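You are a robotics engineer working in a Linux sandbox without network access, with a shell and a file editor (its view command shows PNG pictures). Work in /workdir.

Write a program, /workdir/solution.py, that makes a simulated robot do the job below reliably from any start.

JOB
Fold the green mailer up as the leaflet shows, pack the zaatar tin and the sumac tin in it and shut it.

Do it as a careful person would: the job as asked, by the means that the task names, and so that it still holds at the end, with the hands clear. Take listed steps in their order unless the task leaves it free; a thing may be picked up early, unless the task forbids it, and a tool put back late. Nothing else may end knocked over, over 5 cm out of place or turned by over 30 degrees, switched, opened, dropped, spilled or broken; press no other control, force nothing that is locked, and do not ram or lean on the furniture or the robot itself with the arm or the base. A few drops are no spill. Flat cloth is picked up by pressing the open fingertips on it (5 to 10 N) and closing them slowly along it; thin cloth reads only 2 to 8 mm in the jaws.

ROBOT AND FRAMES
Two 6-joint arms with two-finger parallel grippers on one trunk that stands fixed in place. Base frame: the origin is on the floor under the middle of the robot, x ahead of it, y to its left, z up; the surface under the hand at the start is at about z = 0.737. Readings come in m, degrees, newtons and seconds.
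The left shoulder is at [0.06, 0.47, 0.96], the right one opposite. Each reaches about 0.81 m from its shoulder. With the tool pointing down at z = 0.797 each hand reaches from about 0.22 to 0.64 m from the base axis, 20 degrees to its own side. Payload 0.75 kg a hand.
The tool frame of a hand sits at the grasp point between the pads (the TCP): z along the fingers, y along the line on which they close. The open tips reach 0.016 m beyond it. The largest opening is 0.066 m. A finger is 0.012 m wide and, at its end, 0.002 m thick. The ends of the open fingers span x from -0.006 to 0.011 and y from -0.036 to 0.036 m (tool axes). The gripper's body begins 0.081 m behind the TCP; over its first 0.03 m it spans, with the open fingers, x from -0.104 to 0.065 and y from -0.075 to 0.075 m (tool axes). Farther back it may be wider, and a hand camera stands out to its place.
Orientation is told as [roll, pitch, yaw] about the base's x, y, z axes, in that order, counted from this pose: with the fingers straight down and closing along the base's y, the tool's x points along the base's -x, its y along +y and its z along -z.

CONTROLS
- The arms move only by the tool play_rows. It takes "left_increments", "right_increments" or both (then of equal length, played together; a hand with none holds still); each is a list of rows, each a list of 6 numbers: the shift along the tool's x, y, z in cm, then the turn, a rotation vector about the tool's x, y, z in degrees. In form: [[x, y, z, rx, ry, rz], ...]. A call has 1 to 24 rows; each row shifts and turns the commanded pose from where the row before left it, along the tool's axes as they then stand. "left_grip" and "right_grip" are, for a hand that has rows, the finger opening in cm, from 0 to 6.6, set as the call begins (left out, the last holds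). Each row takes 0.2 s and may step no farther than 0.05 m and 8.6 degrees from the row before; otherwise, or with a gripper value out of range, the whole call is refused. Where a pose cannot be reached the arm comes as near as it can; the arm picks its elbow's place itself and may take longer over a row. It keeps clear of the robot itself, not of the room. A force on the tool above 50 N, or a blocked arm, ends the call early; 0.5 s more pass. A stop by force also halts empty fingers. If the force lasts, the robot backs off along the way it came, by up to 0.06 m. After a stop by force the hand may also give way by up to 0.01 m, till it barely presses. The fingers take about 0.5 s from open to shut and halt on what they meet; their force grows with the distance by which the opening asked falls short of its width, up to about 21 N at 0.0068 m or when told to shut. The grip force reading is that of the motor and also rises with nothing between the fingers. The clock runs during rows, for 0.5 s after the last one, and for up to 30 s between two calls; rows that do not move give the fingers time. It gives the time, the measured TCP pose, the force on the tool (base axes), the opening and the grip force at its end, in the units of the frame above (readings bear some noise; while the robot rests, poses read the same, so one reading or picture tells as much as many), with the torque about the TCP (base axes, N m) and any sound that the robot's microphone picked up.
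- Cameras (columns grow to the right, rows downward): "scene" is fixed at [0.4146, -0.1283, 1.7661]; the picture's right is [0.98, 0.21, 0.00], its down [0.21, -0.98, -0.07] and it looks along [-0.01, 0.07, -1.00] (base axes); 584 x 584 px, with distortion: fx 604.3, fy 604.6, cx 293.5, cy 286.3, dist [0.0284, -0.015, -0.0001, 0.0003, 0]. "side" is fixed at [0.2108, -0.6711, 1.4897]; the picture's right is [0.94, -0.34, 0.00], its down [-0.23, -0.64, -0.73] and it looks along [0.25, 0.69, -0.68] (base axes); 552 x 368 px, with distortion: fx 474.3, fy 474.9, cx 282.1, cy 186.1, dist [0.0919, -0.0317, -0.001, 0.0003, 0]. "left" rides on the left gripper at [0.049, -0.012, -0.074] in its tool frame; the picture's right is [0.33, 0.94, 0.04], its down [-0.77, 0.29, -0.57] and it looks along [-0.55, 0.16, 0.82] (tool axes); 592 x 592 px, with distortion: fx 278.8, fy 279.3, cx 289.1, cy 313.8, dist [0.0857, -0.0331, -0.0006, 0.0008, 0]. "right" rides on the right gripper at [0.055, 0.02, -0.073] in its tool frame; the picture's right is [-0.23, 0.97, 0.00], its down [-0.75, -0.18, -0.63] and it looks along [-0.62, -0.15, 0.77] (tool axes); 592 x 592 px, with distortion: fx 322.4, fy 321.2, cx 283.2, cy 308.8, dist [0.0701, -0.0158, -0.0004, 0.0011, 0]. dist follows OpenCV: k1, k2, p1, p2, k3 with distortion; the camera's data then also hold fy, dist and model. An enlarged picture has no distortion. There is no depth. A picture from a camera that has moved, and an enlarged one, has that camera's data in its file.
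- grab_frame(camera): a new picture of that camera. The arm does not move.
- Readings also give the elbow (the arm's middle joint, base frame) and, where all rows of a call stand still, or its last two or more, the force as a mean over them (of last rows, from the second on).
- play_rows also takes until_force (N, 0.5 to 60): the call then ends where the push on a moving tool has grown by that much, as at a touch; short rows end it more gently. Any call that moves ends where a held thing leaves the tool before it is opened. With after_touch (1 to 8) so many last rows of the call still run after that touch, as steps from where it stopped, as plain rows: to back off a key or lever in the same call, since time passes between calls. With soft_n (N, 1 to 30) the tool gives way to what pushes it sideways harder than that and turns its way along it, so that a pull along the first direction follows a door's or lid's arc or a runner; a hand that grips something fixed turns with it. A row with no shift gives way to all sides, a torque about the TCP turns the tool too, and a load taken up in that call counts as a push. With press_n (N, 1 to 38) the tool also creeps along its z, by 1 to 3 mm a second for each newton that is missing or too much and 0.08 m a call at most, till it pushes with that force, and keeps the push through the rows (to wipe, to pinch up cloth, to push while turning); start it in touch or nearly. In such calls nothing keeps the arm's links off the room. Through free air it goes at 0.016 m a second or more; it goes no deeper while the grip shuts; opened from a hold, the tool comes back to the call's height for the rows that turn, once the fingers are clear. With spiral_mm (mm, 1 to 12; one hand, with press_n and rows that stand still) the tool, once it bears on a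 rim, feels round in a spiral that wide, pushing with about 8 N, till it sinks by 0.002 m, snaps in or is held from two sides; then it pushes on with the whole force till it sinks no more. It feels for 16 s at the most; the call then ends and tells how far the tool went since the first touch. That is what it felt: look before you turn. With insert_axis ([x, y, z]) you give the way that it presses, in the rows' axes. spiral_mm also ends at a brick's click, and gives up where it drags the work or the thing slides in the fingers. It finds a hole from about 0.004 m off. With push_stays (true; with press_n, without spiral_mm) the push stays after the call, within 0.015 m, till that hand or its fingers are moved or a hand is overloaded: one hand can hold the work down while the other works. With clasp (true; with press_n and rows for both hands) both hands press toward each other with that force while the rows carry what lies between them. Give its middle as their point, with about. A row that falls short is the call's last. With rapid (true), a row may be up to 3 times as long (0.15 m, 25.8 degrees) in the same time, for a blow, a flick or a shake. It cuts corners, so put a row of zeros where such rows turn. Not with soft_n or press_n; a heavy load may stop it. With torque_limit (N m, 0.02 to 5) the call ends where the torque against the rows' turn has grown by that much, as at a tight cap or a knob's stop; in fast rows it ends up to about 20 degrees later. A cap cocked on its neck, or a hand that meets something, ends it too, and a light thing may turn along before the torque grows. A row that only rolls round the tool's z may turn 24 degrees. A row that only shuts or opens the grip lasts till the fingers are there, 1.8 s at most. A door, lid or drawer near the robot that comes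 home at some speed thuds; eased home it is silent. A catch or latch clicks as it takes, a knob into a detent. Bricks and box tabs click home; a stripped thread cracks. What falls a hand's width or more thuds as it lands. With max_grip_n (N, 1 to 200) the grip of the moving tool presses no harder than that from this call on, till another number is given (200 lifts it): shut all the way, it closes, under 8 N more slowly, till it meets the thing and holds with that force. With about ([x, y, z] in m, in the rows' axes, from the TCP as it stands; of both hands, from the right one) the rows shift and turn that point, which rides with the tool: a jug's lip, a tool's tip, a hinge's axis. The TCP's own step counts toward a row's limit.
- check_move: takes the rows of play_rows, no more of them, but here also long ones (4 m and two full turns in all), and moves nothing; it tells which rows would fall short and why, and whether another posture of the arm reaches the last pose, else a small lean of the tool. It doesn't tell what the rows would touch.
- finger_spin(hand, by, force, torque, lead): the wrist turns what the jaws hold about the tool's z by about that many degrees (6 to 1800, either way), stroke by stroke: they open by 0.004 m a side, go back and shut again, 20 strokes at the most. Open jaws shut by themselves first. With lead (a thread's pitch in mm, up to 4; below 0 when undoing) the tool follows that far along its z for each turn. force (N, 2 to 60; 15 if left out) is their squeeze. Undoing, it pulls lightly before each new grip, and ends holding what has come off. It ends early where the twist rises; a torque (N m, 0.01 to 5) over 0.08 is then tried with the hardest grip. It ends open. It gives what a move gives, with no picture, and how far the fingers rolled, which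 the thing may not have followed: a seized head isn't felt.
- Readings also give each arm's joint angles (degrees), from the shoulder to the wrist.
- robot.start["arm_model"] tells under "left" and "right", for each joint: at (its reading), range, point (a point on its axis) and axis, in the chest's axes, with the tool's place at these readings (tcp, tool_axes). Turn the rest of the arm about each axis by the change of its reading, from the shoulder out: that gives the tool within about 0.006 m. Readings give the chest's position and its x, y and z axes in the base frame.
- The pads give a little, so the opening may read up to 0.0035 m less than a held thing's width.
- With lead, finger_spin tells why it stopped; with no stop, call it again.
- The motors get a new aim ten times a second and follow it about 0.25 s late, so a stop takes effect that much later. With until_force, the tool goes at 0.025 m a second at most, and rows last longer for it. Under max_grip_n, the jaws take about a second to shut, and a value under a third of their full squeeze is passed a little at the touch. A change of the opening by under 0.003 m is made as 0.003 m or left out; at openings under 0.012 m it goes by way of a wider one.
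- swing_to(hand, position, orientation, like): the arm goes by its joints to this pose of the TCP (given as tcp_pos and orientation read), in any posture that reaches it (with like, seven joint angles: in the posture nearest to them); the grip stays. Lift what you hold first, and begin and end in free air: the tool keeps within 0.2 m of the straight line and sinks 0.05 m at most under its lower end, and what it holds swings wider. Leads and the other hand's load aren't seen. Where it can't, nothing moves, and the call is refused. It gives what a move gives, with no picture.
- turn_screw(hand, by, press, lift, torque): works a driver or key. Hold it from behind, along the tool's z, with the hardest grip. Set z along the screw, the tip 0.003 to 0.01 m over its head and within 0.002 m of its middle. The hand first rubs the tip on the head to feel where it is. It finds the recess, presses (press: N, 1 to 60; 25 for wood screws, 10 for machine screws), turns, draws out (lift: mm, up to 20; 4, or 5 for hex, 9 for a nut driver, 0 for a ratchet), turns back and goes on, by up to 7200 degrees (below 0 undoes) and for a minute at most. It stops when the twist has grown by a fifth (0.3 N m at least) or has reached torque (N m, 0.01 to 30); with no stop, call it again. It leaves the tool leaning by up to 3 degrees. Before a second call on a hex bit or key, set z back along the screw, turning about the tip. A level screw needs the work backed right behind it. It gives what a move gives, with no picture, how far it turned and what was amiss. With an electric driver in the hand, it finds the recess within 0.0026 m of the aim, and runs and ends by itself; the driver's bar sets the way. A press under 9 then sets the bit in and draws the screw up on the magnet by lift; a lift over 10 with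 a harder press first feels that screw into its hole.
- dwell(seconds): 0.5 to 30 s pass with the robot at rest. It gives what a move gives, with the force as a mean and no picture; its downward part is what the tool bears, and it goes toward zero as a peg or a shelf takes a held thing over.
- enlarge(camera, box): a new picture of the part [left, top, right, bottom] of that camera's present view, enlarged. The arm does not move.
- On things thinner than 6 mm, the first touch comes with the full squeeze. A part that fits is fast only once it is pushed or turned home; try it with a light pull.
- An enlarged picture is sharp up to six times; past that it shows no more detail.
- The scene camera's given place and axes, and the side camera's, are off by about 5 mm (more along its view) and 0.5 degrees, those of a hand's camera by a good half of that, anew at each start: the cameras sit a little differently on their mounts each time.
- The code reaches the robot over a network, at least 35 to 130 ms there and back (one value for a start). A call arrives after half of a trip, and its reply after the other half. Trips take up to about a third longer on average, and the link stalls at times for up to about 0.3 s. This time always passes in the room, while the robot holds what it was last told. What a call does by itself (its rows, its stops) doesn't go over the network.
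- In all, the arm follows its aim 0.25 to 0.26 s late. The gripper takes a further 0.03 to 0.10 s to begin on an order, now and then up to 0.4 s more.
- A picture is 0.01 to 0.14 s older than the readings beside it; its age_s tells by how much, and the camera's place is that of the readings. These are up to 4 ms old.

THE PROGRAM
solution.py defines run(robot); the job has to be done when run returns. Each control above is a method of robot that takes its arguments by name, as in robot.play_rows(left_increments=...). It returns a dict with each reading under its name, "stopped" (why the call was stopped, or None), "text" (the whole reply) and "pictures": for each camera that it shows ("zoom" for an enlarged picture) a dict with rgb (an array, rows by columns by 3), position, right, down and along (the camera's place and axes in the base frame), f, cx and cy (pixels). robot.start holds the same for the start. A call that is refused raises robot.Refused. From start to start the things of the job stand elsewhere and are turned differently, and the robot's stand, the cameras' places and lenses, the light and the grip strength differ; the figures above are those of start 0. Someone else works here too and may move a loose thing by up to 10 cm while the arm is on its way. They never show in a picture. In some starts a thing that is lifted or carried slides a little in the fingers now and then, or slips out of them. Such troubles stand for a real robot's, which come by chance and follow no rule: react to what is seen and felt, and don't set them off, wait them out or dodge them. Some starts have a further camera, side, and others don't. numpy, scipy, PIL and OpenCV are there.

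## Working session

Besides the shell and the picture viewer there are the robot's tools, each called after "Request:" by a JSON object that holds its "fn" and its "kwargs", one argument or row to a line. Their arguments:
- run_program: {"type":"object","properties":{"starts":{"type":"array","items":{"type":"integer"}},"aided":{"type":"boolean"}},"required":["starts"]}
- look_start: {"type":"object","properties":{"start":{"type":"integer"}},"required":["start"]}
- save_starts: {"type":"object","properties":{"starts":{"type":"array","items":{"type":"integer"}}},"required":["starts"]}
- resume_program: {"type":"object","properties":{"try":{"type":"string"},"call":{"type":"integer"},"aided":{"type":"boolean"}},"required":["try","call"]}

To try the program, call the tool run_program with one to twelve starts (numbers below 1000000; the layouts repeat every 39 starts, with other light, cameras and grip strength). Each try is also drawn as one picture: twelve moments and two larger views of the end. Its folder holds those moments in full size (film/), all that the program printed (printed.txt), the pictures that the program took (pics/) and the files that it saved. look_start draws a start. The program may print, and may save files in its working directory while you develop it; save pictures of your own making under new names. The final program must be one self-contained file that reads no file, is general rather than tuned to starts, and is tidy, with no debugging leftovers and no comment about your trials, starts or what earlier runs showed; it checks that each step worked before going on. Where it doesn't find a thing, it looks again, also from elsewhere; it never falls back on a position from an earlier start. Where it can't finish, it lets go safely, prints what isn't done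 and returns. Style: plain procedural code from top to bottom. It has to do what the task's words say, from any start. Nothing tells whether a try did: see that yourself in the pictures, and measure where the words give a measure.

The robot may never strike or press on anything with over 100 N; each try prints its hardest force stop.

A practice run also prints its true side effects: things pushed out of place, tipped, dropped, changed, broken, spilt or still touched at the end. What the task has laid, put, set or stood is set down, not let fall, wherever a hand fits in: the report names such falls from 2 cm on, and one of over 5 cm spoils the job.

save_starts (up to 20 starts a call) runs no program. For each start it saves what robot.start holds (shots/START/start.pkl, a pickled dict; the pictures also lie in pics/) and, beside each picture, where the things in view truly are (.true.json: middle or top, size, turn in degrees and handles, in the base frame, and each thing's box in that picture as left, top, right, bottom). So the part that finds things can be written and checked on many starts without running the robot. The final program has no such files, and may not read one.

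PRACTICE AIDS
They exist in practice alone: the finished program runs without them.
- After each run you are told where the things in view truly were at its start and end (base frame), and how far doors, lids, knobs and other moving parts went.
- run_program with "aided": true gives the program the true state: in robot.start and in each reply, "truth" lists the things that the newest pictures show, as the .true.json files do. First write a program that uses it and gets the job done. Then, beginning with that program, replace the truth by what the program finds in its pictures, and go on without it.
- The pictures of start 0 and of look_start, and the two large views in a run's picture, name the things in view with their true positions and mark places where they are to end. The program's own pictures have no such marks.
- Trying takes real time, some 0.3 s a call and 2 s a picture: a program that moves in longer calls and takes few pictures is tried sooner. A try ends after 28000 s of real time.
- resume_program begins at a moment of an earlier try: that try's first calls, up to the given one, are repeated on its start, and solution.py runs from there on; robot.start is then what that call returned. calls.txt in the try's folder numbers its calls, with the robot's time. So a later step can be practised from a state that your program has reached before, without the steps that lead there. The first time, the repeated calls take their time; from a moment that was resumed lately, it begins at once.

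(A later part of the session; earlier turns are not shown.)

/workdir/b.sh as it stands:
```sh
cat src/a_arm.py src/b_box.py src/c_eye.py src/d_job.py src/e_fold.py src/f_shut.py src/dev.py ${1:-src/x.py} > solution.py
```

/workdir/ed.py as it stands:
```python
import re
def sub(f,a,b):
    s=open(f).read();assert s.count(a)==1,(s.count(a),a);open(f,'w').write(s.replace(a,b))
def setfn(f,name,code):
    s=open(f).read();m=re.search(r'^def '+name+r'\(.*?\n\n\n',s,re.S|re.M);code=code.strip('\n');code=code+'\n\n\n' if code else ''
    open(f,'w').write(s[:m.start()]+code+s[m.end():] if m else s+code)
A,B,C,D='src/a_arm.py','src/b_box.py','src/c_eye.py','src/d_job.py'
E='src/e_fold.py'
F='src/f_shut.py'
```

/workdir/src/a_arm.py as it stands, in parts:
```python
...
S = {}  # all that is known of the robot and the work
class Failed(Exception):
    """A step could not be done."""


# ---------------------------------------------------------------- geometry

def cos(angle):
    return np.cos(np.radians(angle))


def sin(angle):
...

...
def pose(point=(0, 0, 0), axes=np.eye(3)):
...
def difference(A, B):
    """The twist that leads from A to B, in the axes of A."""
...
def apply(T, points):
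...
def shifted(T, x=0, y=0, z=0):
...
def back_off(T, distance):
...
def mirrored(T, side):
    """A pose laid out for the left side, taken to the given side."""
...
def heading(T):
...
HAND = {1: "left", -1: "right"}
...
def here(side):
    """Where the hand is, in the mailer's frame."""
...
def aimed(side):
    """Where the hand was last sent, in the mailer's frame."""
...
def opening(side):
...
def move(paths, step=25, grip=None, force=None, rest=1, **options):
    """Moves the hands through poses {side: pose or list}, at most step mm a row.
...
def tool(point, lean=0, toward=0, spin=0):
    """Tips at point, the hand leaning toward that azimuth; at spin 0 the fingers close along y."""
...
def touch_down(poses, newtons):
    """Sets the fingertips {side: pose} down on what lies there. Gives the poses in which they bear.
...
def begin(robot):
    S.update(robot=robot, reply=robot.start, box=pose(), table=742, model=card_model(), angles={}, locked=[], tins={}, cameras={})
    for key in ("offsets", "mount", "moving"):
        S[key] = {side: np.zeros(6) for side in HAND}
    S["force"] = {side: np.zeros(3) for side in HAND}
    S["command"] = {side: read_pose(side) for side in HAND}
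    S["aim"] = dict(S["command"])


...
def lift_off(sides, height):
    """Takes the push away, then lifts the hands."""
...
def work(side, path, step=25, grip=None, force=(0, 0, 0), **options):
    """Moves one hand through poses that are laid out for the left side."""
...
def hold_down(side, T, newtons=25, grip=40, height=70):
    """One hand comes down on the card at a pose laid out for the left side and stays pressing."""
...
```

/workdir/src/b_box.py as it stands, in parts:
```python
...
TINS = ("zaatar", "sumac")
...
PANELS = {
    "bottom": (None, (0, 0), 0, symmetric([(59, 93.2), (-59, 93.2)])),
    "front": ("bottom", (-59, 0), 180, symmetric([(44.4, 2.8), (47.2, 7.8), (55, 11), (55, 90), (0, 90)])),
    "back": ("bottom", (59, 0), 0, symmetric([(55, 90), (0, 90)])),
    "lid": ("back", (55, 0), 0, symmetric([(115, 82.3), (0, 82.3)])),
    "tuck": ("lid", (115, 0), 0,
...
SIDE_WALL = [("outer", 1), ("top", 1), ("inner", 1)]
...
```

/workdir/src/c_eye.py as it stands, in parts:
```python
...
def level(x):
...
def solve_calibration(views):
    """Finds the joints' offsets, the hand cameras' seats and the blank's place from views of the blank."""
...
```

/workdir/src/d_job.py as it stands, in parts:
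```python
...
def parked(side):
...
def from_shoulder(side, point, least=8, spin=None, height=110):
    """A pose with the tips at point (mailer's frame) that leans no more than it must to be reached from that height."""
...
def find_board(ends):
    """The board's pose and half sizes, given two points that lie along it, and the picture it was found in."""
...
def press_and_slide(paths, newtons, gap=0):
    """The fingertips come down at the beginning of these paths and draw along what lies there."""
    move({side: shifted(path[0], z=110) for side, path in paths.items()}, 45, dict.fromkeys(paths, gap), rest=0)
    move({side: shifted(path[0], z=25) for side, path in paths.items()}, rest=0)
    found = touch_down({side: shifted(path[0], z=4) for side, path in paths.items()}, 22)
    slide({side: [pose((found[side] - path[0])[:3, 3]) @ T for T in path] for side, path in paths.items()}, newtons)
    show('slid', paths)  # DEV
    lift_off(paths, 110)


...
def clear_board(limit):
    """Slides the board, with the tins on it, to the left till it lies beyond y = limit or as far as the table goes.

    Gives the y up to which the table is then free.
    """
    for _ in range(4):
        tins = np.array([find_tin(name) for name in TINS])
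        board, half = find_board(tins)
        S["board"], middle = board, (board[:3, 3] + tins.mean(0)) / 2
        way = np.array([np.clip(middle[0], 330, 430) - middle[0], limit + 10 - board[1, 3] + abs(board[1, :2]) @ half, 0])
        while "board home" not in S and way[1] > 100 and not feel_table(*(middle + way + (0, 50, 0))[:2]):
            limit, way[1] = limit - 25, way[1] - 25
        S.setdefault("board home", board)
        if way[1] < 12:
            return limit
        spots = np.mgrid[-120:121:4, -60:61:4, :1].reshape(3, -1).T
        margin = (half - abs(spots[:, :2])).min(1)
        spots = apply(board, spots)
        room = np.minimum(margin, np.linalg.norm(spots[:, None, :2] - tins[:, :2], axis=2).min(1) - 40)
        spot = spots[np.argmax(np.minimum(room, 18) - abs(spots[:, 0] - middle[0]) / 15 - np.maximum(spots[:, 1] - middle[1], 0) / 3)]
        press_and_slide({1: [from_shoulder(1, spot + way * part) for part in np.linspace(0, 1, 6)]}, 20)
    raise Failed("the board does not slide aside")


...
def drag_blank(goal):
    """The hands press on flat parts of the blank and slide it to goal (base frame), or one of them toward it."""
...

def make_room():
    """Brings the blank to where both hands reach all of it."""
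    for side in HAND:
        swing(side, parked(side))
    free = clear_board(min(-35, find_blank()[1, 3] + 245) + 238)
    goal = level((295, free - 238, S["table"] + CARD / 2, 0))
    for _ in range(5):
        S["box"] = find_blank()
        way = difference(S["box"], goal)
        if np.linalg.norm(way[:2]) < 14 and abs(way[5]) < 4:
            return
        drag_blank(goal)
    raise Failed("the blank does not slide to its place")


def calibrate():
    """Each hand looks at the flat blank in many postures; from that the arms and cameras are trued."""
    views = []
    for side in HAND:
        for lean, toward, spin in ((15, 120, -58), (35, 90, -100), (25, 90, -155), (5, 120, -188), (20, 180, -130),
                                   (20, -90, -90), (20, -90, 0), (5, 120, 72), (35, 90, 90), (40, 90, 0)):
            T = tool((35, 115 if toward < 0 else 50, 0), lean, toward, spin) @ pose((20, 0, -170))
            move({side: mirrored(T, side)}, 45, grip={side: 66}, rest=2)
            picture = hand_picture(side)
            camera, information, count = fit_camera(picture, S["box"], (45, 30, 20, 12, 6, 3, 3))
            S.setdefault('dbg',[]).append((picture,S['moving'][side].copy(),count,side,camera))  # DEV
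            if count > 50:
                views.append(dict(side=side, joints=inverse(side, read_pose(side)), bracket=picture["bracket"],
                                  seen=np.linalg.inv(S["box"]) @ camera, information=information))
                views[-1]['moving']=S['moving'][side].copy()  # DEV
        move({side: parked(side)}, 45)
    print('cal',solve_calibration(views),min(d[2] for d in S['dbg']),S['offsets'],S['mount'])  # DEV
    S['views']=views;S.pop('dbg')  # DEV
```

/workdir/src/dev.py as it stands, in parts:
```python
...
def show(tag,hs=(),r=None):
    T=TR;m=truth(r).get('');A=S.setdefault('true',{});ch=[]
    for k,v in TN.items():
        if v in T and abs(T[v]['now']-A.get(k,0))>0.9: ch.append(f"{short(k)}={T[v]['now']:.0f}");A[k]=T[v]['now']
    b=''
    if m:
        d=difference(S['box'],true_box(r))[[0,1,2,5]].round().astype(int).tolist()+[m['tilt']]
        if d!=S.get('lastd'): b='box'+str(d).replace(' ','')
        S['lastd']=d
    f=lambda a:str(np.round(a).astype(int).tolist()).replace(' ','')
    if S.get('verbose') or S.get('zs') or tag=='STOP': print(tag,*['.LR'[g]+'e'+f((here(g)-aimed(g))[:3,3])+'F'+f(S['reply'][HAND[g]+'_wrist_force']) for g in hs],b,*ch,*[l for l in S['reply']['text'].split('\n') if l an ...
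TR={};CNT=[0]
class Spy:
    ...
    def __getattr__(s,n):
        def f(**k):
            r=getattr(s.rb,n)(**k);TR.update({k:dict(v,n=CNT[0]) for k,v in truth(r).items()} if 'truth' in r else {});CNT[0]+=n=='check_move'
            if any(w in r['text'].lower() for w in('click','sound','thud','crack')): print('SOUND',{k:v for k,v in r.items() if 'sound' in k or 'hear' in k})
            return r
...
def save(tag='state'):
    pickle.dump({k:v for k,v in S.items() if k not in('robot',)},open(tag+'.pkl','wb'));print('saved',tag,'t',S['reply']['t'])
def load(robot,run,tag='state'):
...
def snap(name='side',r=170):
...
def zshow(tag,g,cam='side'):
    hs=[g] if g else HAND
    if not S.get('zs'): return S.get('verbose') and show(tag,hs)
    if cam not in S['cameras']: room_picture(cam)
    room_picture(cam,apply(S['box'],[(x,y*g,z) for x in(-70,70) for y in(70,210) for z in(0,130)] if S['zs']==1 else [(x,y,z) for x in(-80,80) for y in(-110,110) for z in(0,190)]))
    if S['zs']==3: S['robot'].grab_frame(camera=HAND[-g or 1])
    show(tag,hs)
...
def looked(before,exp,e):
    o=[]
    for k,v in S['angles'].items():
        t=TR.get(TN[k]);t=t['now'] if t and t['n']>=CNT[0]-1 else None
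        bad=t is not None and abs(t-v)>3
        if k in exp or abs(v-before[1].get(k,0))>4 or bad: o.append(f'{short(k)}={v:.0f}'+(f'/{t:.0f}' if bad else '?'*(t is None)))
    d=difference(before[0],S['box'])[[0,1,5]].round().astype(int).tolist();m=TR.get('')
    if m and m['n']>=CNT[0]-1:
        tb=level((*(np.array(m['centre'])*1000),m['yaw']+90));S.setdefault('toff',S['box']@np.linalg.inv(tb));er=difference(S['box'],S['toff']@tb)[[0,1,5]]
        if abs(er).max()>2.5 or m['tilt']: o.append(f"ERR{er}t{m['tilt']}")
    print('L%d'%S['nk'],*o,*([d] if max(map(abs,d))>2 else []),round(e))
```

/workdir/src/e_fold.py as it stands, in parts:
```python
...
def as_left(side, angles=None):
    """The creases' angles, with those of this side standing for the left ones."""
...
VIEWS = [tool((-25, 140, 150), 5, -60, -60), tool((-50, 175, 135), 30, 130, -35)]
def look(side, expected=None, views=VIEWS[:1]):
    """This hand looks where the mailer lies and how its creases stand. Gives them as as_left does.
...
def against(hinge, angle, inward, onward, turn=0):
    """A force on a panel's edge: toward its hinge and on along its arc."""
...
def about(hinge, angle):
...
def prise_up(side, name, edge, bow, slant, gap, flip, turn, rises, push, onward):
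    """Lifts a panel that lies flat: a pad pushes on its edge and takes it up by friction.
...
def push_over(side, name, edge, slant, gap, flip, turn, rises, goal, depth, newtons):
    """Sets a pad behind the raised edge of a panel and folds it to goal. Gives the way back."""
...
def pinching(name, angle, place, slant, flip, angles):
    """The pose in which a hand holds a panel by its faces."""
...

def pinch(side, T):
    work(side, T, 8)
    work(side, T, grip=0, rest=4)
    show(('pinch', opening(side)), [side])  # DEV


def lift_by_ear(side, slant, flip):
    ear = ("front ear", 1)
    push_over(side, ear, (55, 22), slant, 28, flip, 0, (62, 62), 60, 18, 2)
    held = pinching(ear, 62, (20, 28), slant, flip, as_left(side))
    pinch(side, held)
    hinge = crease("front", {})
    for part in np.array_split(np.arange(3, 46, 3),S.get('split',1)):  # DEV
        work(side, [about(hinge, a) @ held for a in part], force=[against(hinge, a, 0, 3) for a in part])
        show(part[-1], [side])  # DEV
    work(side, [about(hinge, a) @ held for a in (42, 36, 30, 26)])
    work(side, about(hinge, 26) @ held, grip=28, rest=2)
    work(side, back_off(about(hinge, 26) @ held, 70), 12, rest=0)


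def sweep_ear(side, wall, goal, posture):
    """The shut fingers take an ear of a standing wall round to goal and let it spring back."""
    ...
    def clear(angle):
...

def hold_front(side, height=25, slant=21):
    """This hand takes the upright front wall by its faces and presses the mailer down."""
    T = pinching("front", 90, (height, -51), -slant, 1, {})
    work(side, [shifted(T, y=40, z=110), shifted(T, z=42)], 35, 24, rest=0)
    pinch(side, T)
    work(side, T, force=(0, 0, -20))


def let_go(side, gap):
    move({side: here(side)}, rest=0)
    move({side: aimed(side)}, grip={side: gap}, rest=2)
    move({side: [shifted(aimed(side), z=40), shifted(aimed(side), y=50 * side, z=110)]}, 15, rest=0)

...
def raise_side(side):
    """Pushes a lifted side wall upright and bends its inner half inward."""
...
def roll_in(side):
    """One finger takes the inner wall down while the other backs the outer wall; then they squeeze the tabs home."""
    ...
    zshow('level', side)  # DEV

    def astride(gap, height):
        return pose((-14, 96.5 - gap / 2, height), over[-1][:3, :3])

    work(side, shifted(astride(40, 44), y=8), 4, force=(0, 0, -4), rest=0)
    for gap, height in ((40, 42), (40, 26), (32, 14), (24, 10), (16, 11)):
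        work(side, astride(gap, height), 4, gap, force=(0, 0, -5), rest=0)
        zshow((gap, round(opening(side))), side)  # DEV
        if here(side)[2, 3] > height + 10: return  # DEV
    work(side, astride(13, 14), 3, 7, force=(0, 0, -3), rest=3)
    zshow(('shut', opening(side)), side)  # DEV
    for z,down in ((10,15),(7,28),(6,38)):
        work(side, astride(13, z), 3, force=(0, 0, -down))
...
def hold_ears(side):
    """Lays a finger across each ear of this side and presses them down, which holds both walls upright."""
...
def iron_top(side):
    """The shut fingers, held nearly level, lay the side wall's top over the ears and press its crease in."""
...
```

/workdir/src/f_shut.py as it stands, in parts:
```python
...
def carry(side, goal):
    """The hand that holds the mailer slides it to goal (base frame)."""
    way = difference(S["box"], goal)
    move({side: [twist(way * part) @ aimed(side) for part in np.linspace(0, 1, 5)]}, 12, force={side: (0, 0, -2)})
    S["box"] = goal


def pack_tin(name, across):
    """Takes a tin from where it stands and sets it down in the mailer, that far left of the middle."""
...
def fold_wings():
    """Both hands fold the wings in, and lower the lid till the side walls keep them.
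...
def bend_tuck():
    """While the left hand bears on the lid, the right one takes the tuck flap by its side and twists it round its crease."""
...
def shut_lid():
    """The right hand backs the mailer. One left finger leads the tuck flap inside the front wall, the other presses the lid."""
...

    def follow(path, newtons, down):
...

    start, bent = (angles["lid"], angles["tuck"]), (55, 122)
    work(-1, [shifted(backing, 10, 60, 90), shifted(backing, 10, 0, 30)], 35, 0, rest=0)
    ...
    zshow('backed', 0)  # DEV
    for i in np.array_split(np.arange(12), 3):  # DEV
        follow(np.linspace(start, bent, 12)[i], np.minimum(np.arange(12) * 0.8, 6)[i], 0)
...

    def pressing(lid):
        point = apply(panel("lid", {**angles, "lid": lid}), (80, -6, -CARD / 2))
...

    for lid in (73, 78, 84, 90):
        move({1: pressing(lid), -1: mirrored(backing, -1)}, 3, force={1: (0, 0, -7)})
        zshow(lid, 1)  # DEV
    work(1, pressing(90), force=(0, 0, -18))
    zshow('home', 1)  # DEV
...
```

```bash
cd /workdir && cat >> ed.py <<'EOF'
G='src/g_main.py'
EOF
cat > tmp/e.py <<'EOF'
from ed import *
sub(A,'''    """A step could not be done."""
''','''    """A step could not be done."""


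def check(holds, trouble):
    if not holds:
        raise Failed(trouble)
''')
setfn(E,'pinch','''
def pinch(side, T):
    work(side, T, 8)
    work(side, T, grip=0, rest=4)
    check(0.8 < opening(side) < 7, "the fingers missed the card")
''')
setfn(E,'hold_front','''
def hold_front(side, height=25, slant=21):
    """This hand takes the front wall by its faces, stands it upright and presses the mailer down. The other lets go."""
    angles = np.linspace(S["angles"]["front"], 90, 7)
    path = [pinching("front", angle, (height, -51), -slant, 1, {}) for angle in angles]
    work(side, [shifted(path[0], y=40, z=110), shifted(path[0], -42 * cos(angles[0]), 0, 42 * sin(angles[0]))], 35, 24, rest=0)
    pinch(side, path[0])
    work(side, path, force=np.linspace((0, 0, -4), (0, 0, -20), 7))
    S["angles"]["front"] = 90
    if opening(-side) < 7:
        let_go(-side)
''')
setfn(E,'let_go','''
def let_go(side):
    move({side: here(side)}, rest=0)
    move({side: aimed(side)}, grip={side: 24}, rest=2)
    move({side: [shifted(aimed(side), z=40), shifted(aimed(side), y=50 * side, z=110)]}, 15, rest=0)
''')
sub(E,'''        zshow((gap, round(opening(side))), side)  # DEV
        if here(side)[2, 3] > height + 10: return  # DEV
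''','''        zshow((gap, round(opening(side))), side)  # DEV
        check(here(side)[2, 3] < height + 10, "the inner wall does not go down")
''')
sub(E,'''    for part in np.array_split(np.arange(3, 46, 3),S.get('split',1)):  # DEV
        work(side, [about(hinge, a) @ held for a in part], force=[against(hinge, a, 0, 3) for a in part])
        show(part[-1], [side])  # DEV
''','''    rising = range(3, 46, 3)
    work(side, [about(hinge, a) @ held for a in rising], force=[against(hinge, a, 0, 3) for a in rising])
''')
sub(D,"found = touch_down({side: shifted(path[0], z=4) for side, path in paths.items()}, 22)","found = touch_down({side: shifted(path[0], z=4) for side, path in paths.items()}, min(22, 2 * newtons))")
sub(D,'S.setdefault("board home", board)','S.setdefault("board home", (board, half))')
s=open(F).read()
a=s.index("    for i in np.array_split(np.arange(12), 3):");b=s.index('    def pressing(lid)')
s=s[:a]+'''    follow(np.linspace(start, bent, 12), np.minimum(np.arange(12) * 0.7, 5), 0)
    zshow('bent', 0)  # DEV
    follow(np.linspace(bent, (72, 114), 4)[1:], 4, 6)
    zshow('low', 0)  # DEV
    follow([(72, 114)], 4, 6 + np.clip((here(1) - aimed(1))[2, 3], 0, 8))
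    zshow('in', 0)  # DEV

'''+s[b:]
s=s.replace('''    for lid in (73, 78, 84, 90):
        move({1: pressing(lid), -1: mirrored(backing, -1)}, 3, force={1: (0, 0, -7)})
        zshow(lid, 1)  # DEV
''','''    move({1: [pressing(lid) for lid in (74, 78, 84, 90)], -1: [mirrored(backing, -1)] * 4}, 3, force={1: (0, 0, -8)})
''').replace('(55, 122)','(55, 120)')
open(F,'w').write(s)
EOF
PYTHONPATH=. python tmp/e.py
cat > src/g_main.py <<'EOF'
# ---------------------------------------------------------------- the job, step by step

def lift_panel(side, name, rest, *how):
    """Prises a panel up till its edge stays off the table; rest holds the angles to be expected then."""
    for _ in range(3):
        if as_left(side)[name] < 0.55 * rest[name]:
            prise_up(side, name, *how)
            look(side, rest)
    check(as_left(side)[name] >= 0.55 * rest[name], "the card does not come off the table")


def lift_back_wall():
    hold_down(1, tool((-30, 65, 4), 28, 90, -90), 30)
    look(-1)
    lift_panel(-1, "back", {"back": 12}, (158, 98), {"back": 44}, 22, 30, 1, 22, (80, 90), 7, 1.5)
    work(-1, push_over(-1, "back", (158, 98), 22, 40, 1, 10, (75, 92), 88, 9, 2), 20)
    check(look(-1, {"back": 36})["back"] > 25, "the back wall fell back")
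    lift_off([1], 110)


def crease_back_wall():
    goal = level((394, *S["box"][1:3, 3], -1))
    for _ in range(3):
        if not close_to(goal, 12, 5):
            drag_blank(goal)
            look(1), look(-1)
    check(close_to(goal, 12, 5), "the blank does not slide to its place")
    hold_down(1, tool((-5, 180, 4), 28, 90, -90))
    work(-1, push_over(-1, "back", (158, 98), 25, 40, 1, 10, (80, 92), 142, 20, 2), 20)
    check(look(-1, {"back": 68})["back"] > 55, "the back wall fell back")
    lift_off([1], 110)


def raise_front_wall():
    """Ends with the right hand holding the wall upright."""
    if S["angles"]["front"] > 36:
        return hold_front(-1)
    ear, over = ("front ear", 1), tool((-30, 150, 120), 27, 90, 90)
    work(1, over, 40)
    hold_down(1, tool((-18, 46, 4), 27, 90, 90), 30, 24)
    if look(-1)["front"] < 13:
        lift_panel(-1, ear, {ear: 20}, (55, 21), {ear: 45}, 0, 40, 1, 0, (86, 104), 5, 2)
        lift_by_ear(-1, 8, 1)
        check(look(-1, {"front": 21, ear: 32})["front"] >= 13, "the front wall fell back")
    push_over(-1, "front", (55, -62), -8, 44, 1, 0, (82, 90), 86, 12, 5)
    upright = pinching("front", 90, (25, -52), -20, 1, {})
    pinch(-1, upright)
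    work(-1, upright, force=(0, 0, -20))
    S["angles"]["front"] = 90
    lift_off([1], 110)
    work(1, over, 40)


def keep_front(side):
    """Sees to it that this hand holds the front wall, and has the other one look."""
    if opening(side) >= 7:
        hold_front(side, 25 + 5 * bool(S["locked"]))
    look(-side)


def fold_ears(side):
    keep_front(-side)
    for wall, goal, rest, posture in (("back", 75, 35, (46, 108, -85)), ("back", 172, 88, (26, 150, -152)),
                                      ("front", 168, 90, (21, 90, -160))):
        ear = (wall + " ear", 1)
        for _ in range(2):
            if as_left(side)[ear] < rest - 11:
                sweep_ear(side, wall, goal, posture)
                look(side, {ear: rest, "back": S["angles"]["back"]})
        check(as_left(side)[ear] >= rest - 15, f"the {wall} ear does not stay folded")


def lift_side_wall(side):
    outer, top, inner = SIDE_WALL
    keep_front(-side)
    if as_left(side)[outer] < 30:
        lift_panel(side, inner, {top: 4, inner: 17}, (53.1, 16), {top: 24, inner: 34}, 0, 40, -1, 0, (86, 98), 6, 3)
        raise_side(side)
        check(look(side, {outer: 46, top: 7, inner: 36}, VIEWS[::-1])[outer] >= 30, "the side wall fell back")


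def lock_side_wall(side):
    outer, top, inner = SIDE_WALL
    if S["locked"]:
        keep_front(-side)
    else:
        hold_front(side, 33, 12)
        look(-side)
        hold_ears(-side)
        let_go(side)
        angles = look(side, {"front": 90, "back": 90})
        check(min(angles["front"], angles["back"]) > 83, "the walls are not held upright")
    iron_top(side)
    look(side, {outer: 50, top: 46, inner: 45}, VIEWS[::-1])
    roll_in(side)
    check(look(side, dict.fromkeys(SIDE_WALL, 90))[outer] > 76, "the tabs did not catch")
    S["locked"] += ["front", "back"] + [(name, side) for name in ("outer", "top", "inner", "front ear", "back ear")]
    S["angles"].update(dict.fromkeys(S["locked"], 90))
    if opening(-side) >= 7:
        lift_off([-side], 100)
        look(-side, {("front ear", 1): 90, ("back ear", 1): 87})


def centre_box():
    keep_front(-1)
    carry(-1, level((375, 0, S["box"][2, 3], 0)))
    let_go(-1)
    look(-1)
    move({-1: parked(-1)}, 45)


def pack_tins():
    for name, across in zip(TINS, (-37, 35)):
        look(1)
        if name not in S["packed"]:
            pack_tin(name, across)
            S["packed"].append(name)


def fold_lid():
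    look(-1), look(1)
    fold_wings()
    bend_tuck()
    look(-1, {"lid": 49, "tuck": 50})
    angles = look(1)
    check(angles["lid"] > 36 and angles["tuck"] > 25, "the wings are not inside")


def close_lid():
    shut_lid()
    check(look(1, {"lid": 90, "tuck": 90})["lid"] > 84, "the lid sprang open")
    S["locked"] = list(PANELS)


def put_board_back():
    """Slides the shut mailer out of the way and the board to where it lay."""
    home, half = S["board home"]
    way = min(0, home[1, 3] - abs(home[1, :2]) @ half - 135 - S["box"][1, 3])
    move({1: parked(1)}, 45)
    if way < -15:
        press_and_slide({-1: [tool((0, way * part, 57), 18, 245, 0) for part in np.linspace(0, 1, 6)]}, 7, 60)
        S["box"] = S["box"] @ pose((0, way, 0))
    move({-1: parked(-1)}, 45)
    S["tins"] = {}
    for _ in range(4):
        S["board"] = find_board(apply(S["board"], [(-30, 0, 0), (30, 0, 0)]))[0]
        start, goal = (np.linalg.inv(S["box"]) @ T for T in (S["board"], home))
        turn, spin = (heading(goal) - heading(start) + 90) % 180 - 90, (heading(start) + 50) % 180 - 140
        if np.linalg.norm((goal - start)[:2, 3]) < 15 and abs(turn) < 10:
            return move({1: parked(1)}, 45)
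        press_and_slide({1: [from_shoulder(1, start[:3, 3] + (goal - start)[:3, 3] * (part, part, 0), spin=spin + turn * part)
                             for part in np.linspace(0, 1, 6)]}, 14, 66)
        S["board"] = home
    raise Failed("the board does not slide back")


def withdraw():
    """Both hands let go and rise clear of the work."""
    for side in sorted(HAND, key=lambda side: -S["force"][side][2]):
        start = here(side)
        if start[2, 3] < 145 or opening(side) < 60:
            move({side: start}, grip={side: min(66, opening(side) + 12)}, rest=2)
            move({side: [shifted(back_off(start, 25), z=12), shifted(back_off(start, 45), y=20 * side, z=80)]}, 12, rest=0)


def attempt(step, *arguments):
    """Does a step. Where it fails, the hands let go and look again, and it is begun anew."""
    for again in (True, True, False):
        try:
            return step(*arguments)
        except Failed as trouble:
            failed(step, trouble)  # DEV
            if not again:
                raise
        withdraw()
        if S["angles"] and step is not put_board_back:
            for side in HAND:
                look(side, {name: angle for name, angle in as_left(side).items()
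                            if name[1] != -1 and name not in as_left(side, dict.fromkeys(S["locked"]))})


STEPS = [("making room for the blank", make_room),
         ("truing the arms", calibrate),
         ("lifting the back wall", lift_back_wall),
         ("creasing the back wall", crease_back_wall),
         ("raising the front wall", raise_front_wall),
         ("folding the left ears", fold_ears, 1),
         ("folding the right ears", fold_ears, -1),
         ("raising the right side wall", lift_side_wall, -1),
         ("locking the right side wall", lock_side_wall, -1),
         ("raising the left side wall", lift_side_wall, 1),
         ("locking the left side wall", lock_side_wall, 1),
         ("bringing the box to the middle", centre_box),
         ("packing the tins", pack_tins),
         ("folding the wings and the tuck flap", fold_lid),
         ("shutting the lid", close_lid),
         ("putting the board back", put_board_back)]


def run(robot):
    begin(robot)
    for done, (_, step, *arguments) in enumerate(STEPS):
        if not stage(robot, done): continue  # DEV
        try:
            attempt(step, *arguments)
        except (Failed, robot.Refused) as trouble:
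            print(f"Stopped: {trouble}. Not done:", ", ".join(title for title, *_ in STEPS[done:][:2]))  # DEV [:2]
            try:
                withdraw()
            except (Failed, robot.Refused):
                print("The hands could not be taken clear.")
            return


EOF
cat > tmp/e.py <<'EOF'
from ed import *
sub(D,'''def make_room():''','''def close_to(goal, shift, turn):
    way = difference(S["box"], goal)
    return np.linalg.norm(way[:2]) < shift and abs(way[5]) < turn


def make_room():''')
sub(D,'''        way = difference(S["box"], goal)
        if np.linalg.norm(way[:2]) < 14 and abs(way[5]) < 4:
''','''        if close_to(goal, 14, 4):
''')
sub(A,'tins={}, cameras={})','tins={}, packed=[], cameras={})')
sub(D,"    print('cal',solve_calibration(views),min(d[2] for d in S['dbg']),S['offsets'],S['mount'])  # DEV\n    S['views']=views;S.pop('dbg')  # DEV",
"""    check(all(sum(view["side"] == side for view in views) > 6 for side in HAND), "the blank is not seen well")
    misfit = solve_calibration(views)
    log('cal',round(misfit,2),len(views),min(d[2] for d in S['dbg']),S['offsets'],S['mount']);S['views']=views;S.pop('dbg')  # DEV
    check(misfit < 2, "the views of the blank do not agree")""")
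s=open(D).read().replace("print('","log('");open(D,'w').write(s)
s=open('src/dev.py').read()
s=s.replace("print('L%d'","log('L%d'").replace("print('SOUND'","log('SOUND'").replace("print('saved'","log('saved'")
s=s.replace("if S.get('verbose') or S.get('zs') or tag=='STOP': print(","(print if S.get('verbose') or S.get('zs') else log)(")
s=s.replace("return S.get('verbose') and show(tag,hs)","return show(tag,hs)")
s+='''def log(*a):
    print(*a,file=open('log.txt','a'))
    if OPT.get('talk'): print(*a)
def failed(step,e):
    import traceback
    a=('FAIL t',S['reply']['t'],str(e)[:110],*[f'{t.name}:{t.lineno}' for t in traceback.extract_tb(e.__traceback__)[1:] if t.name not in('work','move','play','check')])
    print(*a);print(*a,file=open('log.txt','a'));snap('side' if 'side' in S['robot'].start['pictures'] or 'side' in S['cameras'] else 'scene')
    if OPT.get('stop'): raise SystemExit
OPT={}
def stage(robot,n):
    """OPT: run (state to load), first, last, set"""
    if n==0: S['robot']=Spy(robot)
    if n<OPT.get('first',0) or n>OPT.get('last',99): return False
    if n==OPT.get('first',0):
        if 'run' in OPT: load(robot,OPT['run'],OPT.get('tag',f's{n}'))
        S.update(zs=0,verbose=0);S.update(OPT.get('set',{}))
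    else: save(f's{n}')
    return True
'''
open('src/dev.py','w').write(s)
EOF
PYTHONPATH=. python tmp/e.py
echo 'cat src/a_arm.py src/b_box.py src/c_eye.py src/d_job.py src/e_fold.py src/f_shut.py src/g_main.py src/dev.py > solution.py; echo "OPT.update($1)" >> solution.py; [ -n "$2" ] && cat $2 >> solution.py; python -m py_compile solution.py' > b.sh
cat > at.sh <<'EOF'
# call numbers of the saved states of a run
d=$(ls -d runs/$1*); echo $d $(cat $d/printed.txt $d/log.txt 2>/dev/null | grep saved | while read a tag t v; do echo $tag=$(grep -F " $v s" $d/calls.txt | tail -1 | awk '{print $1}'); done)
EOF
sh b.sh "run='070',tag='k',first=14,talk=1,set=dict(zs=2)"
```

```text
(no output)
```

Request:
{"fn": "resume_program", "kwargs": {
  "try": "070_start8",
  "call": 880,
  "aided": true
}}

```text
start 8: the program crashed; ended at 995 s after 30 calls; force stops 0; side effects: tin board was pushed out of place; picture: runs/072_start8/film.png
truly, at the start (base frame, m): green mailer middle [0.246, -0.161, 0.747], turned -105.0 degrees; zaatar tin middle [0.456, 0.115, 0.771], turned 176.0 degrees; green mailer inside top [0.25, -0.162, 0.749], turned -105.0 degrees; sumac tin middle [0.376, 0.161, 0.771], turned 93.0 degrees; green mailer right lid wing middle [0.386, -0.305, 0.747], turned to 0.0 degrees (shut 90.0, open 0.0); narrow beech board middle [0.403, 0.137, 0.751], turned -122.0 degrees; green mailer lid middle [0.411, -0.206, 0.747], turned to -0.0 degrees (shut 90.0, open 0.0); green mailer tuck flap middle [0.49, -0.227, 0.747], turned to -0.0 degrees (shut 90.0, open 0.0); green mailer right back ear middle [0.298, -0.296, 0.747], turned to 0.0 degrees (shut 90.0, open 0.0); green mailer back wall middle [0.33, -0.184, 0.747], turned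 to -0.0 degrees (shut 90.0, open 0.0); green mailer left inner wall middle [0.293, 0.014, 0.747], turned to 0.0 degrees (shut 90.0, open 0.0); green mailer left wall top middle [0.285, -0.015, 0.747], turned to 0.0 degrees (shut 90.0, open 0.0); green mailer left lid wing middle [0.439, -0.108, 0.747], turned to 0.0 degrees (shut 90.0, open 0.0); green mailer left outer wall middle [0.277, -0.045, 0.747], turned to -0.0 degrees (shut 90.0, open 0.0); green mailer right outer wall middle [0.214, -0.278, 0.747], turned to -0.0 degrees (shut 90.0, open 0.0); green mailer right wall top middle [0.206, -0.308, 0.747], turned to 0.0 degrees (shut 90.0, open 0.0)
truly, at the end (base frame, m): green mailer middle [0.361, -0.004, 0.747], turned -90.0 degrees; zaatar tin middle [0.37, -0.043, 0.764], turned 150.0 degrees; green mailer right wall top middle [0.361, -0.095, 0.803], turned to 87.9 degrees (shut 90.0, open 0.0); green mailer left wall top middle [0.361, 0.086, 0.803], turned to 88.3 degrees (shut 90.0, open 0.0); green mailer right lid wing middle [0.361, -0.087, 0.78], turned to 88.8 degrees (shut 90.0, open 0.0); green mailer right outer wall middle [0.361, -0.098, 0.775], turned to 89.5 degrees (shut 90.0, open 0.0); green mailer right inner wall middle [0.361, -0.091, 0.776], turned to 91.3 degrees (shut 90.0, open 0.0); green mailer left lid wing middle [0.361, 0.078, 0.78], turned to 88.8 degrees (shut 90.0, open 0.0); green mailer left outer wall middle [0.361, 0.089, 0.775], turned to 89.5 degrees (shut 90.0, open 0.0); green mailer left inner wall middle [0.361, 0.082, 0.776], turned to 90.9 degrees (shut 90.0, open 0.0); green mailer back wall middle [0.419, -0.004, 0.775], turned to 90.8 degrees (shut 90.0, open 0.0); green mailer lid middle [0.362, -0.004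, 0.8], turned to 91.5 degrees (shut 90.0, open 0.0); green mailer front wall middle [0.301, -0.004, 0.775], turned to 89.3 degrees (shut 90.0, open 0.0); green mailer tuck flap middle [0.305, -0.004, 0.774], turned to 88.0 degrees (shut 90.0, open 0.0); narrow beech board middle [0.389, 0.329, 0.751], turned -108.0 degrees; mailer leaflet middle [0.706, -0.22, 0.879], turned -109.0 degrees
truly, parts that move: green mailer right lid wing turns from 90 (shut) to 0 (open) degrees: 0 at the start, 0 to 88.8 on the way, 88.8 at the end; green mailer lid turns from 90 (shut) to 0 (open) degrees: -0 at the start, -0 to 91.5 on the way, 91.5 at the end; green mailer tuck flap turns from 90 (shut) to 0 (open) degrees: -0 at the start, -0 to 126.4 on the way, 88 at the end; green mailer right back ear turns from 90 (shut) to 0 (open) degrees: 0 at the start, 0 to 0 on the way, 0 at the end; green mailer back wall turns from 90 (shut) to 0 (open) degrees: -0 at the start, -0 to 91.4 on the way, 90.8 at the end; green mailer left inner wall turns from 90 (shut) to 0 (open) degrees: 0 at the start, 0 to 90.9 on the way, 90.9 at the end; green mailer left wall top turns from 90 (shut) to 0 (open) degrees: 0 at the start, 0 to 88.3 on the way, 88.3 at the end; green mailer left lid wing turns from 90 (shut) to 0 (open) degrees: 0 at the start, 0 to 88.8 on the way, 88.8 at the end
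backed Le[-5,2,1]F[-4,8,-1] Re[0,2,0]F[10,6,-5] box[0,0,1,1,0] lid=47 tuck=50
bent Le[3,0,5]F[-8,8,2] Re[-2,-1,1]F[5,1,0] box[-1,-1,1,0,0] lid=50 tuck=126
low Le[2,3,-1]F[0,-3,5] Re[-2,1,1]F[-6,-6,4] box[-1,0,1,-1,0] lid=68 tuck=119
in Le[2,4,-2]F[-3,5,5] Re[-2,2,-1]F[3,2,3] box[-1,1,1,-1,0]
home Le[1,6,-2]F[-5,6,19] box[-7,0,1,-1,0] lid=91 tuck=88 wingL=89 wingR=89
L40 lid=87/92 tuck=90 ERR[0.7 4.2 0.8]t0 [-7, 0, -2] 1343
saved s15 t 994.5
Traceback (most recent call last):
  File "solution.py", line 1518, in run
    attempt(step, *arguments)
    ~~~~~~~^^^^^^^^^^^^^^^^^^
  File "solution.py", line 1483, in attempt
    return step(*arguments)
  File "solution.py", line 1450, in put_board_back
    home, half = S["board home"]
    ^^^^^^^^^^
ValueError: too many values to unpack (expected 2)
```

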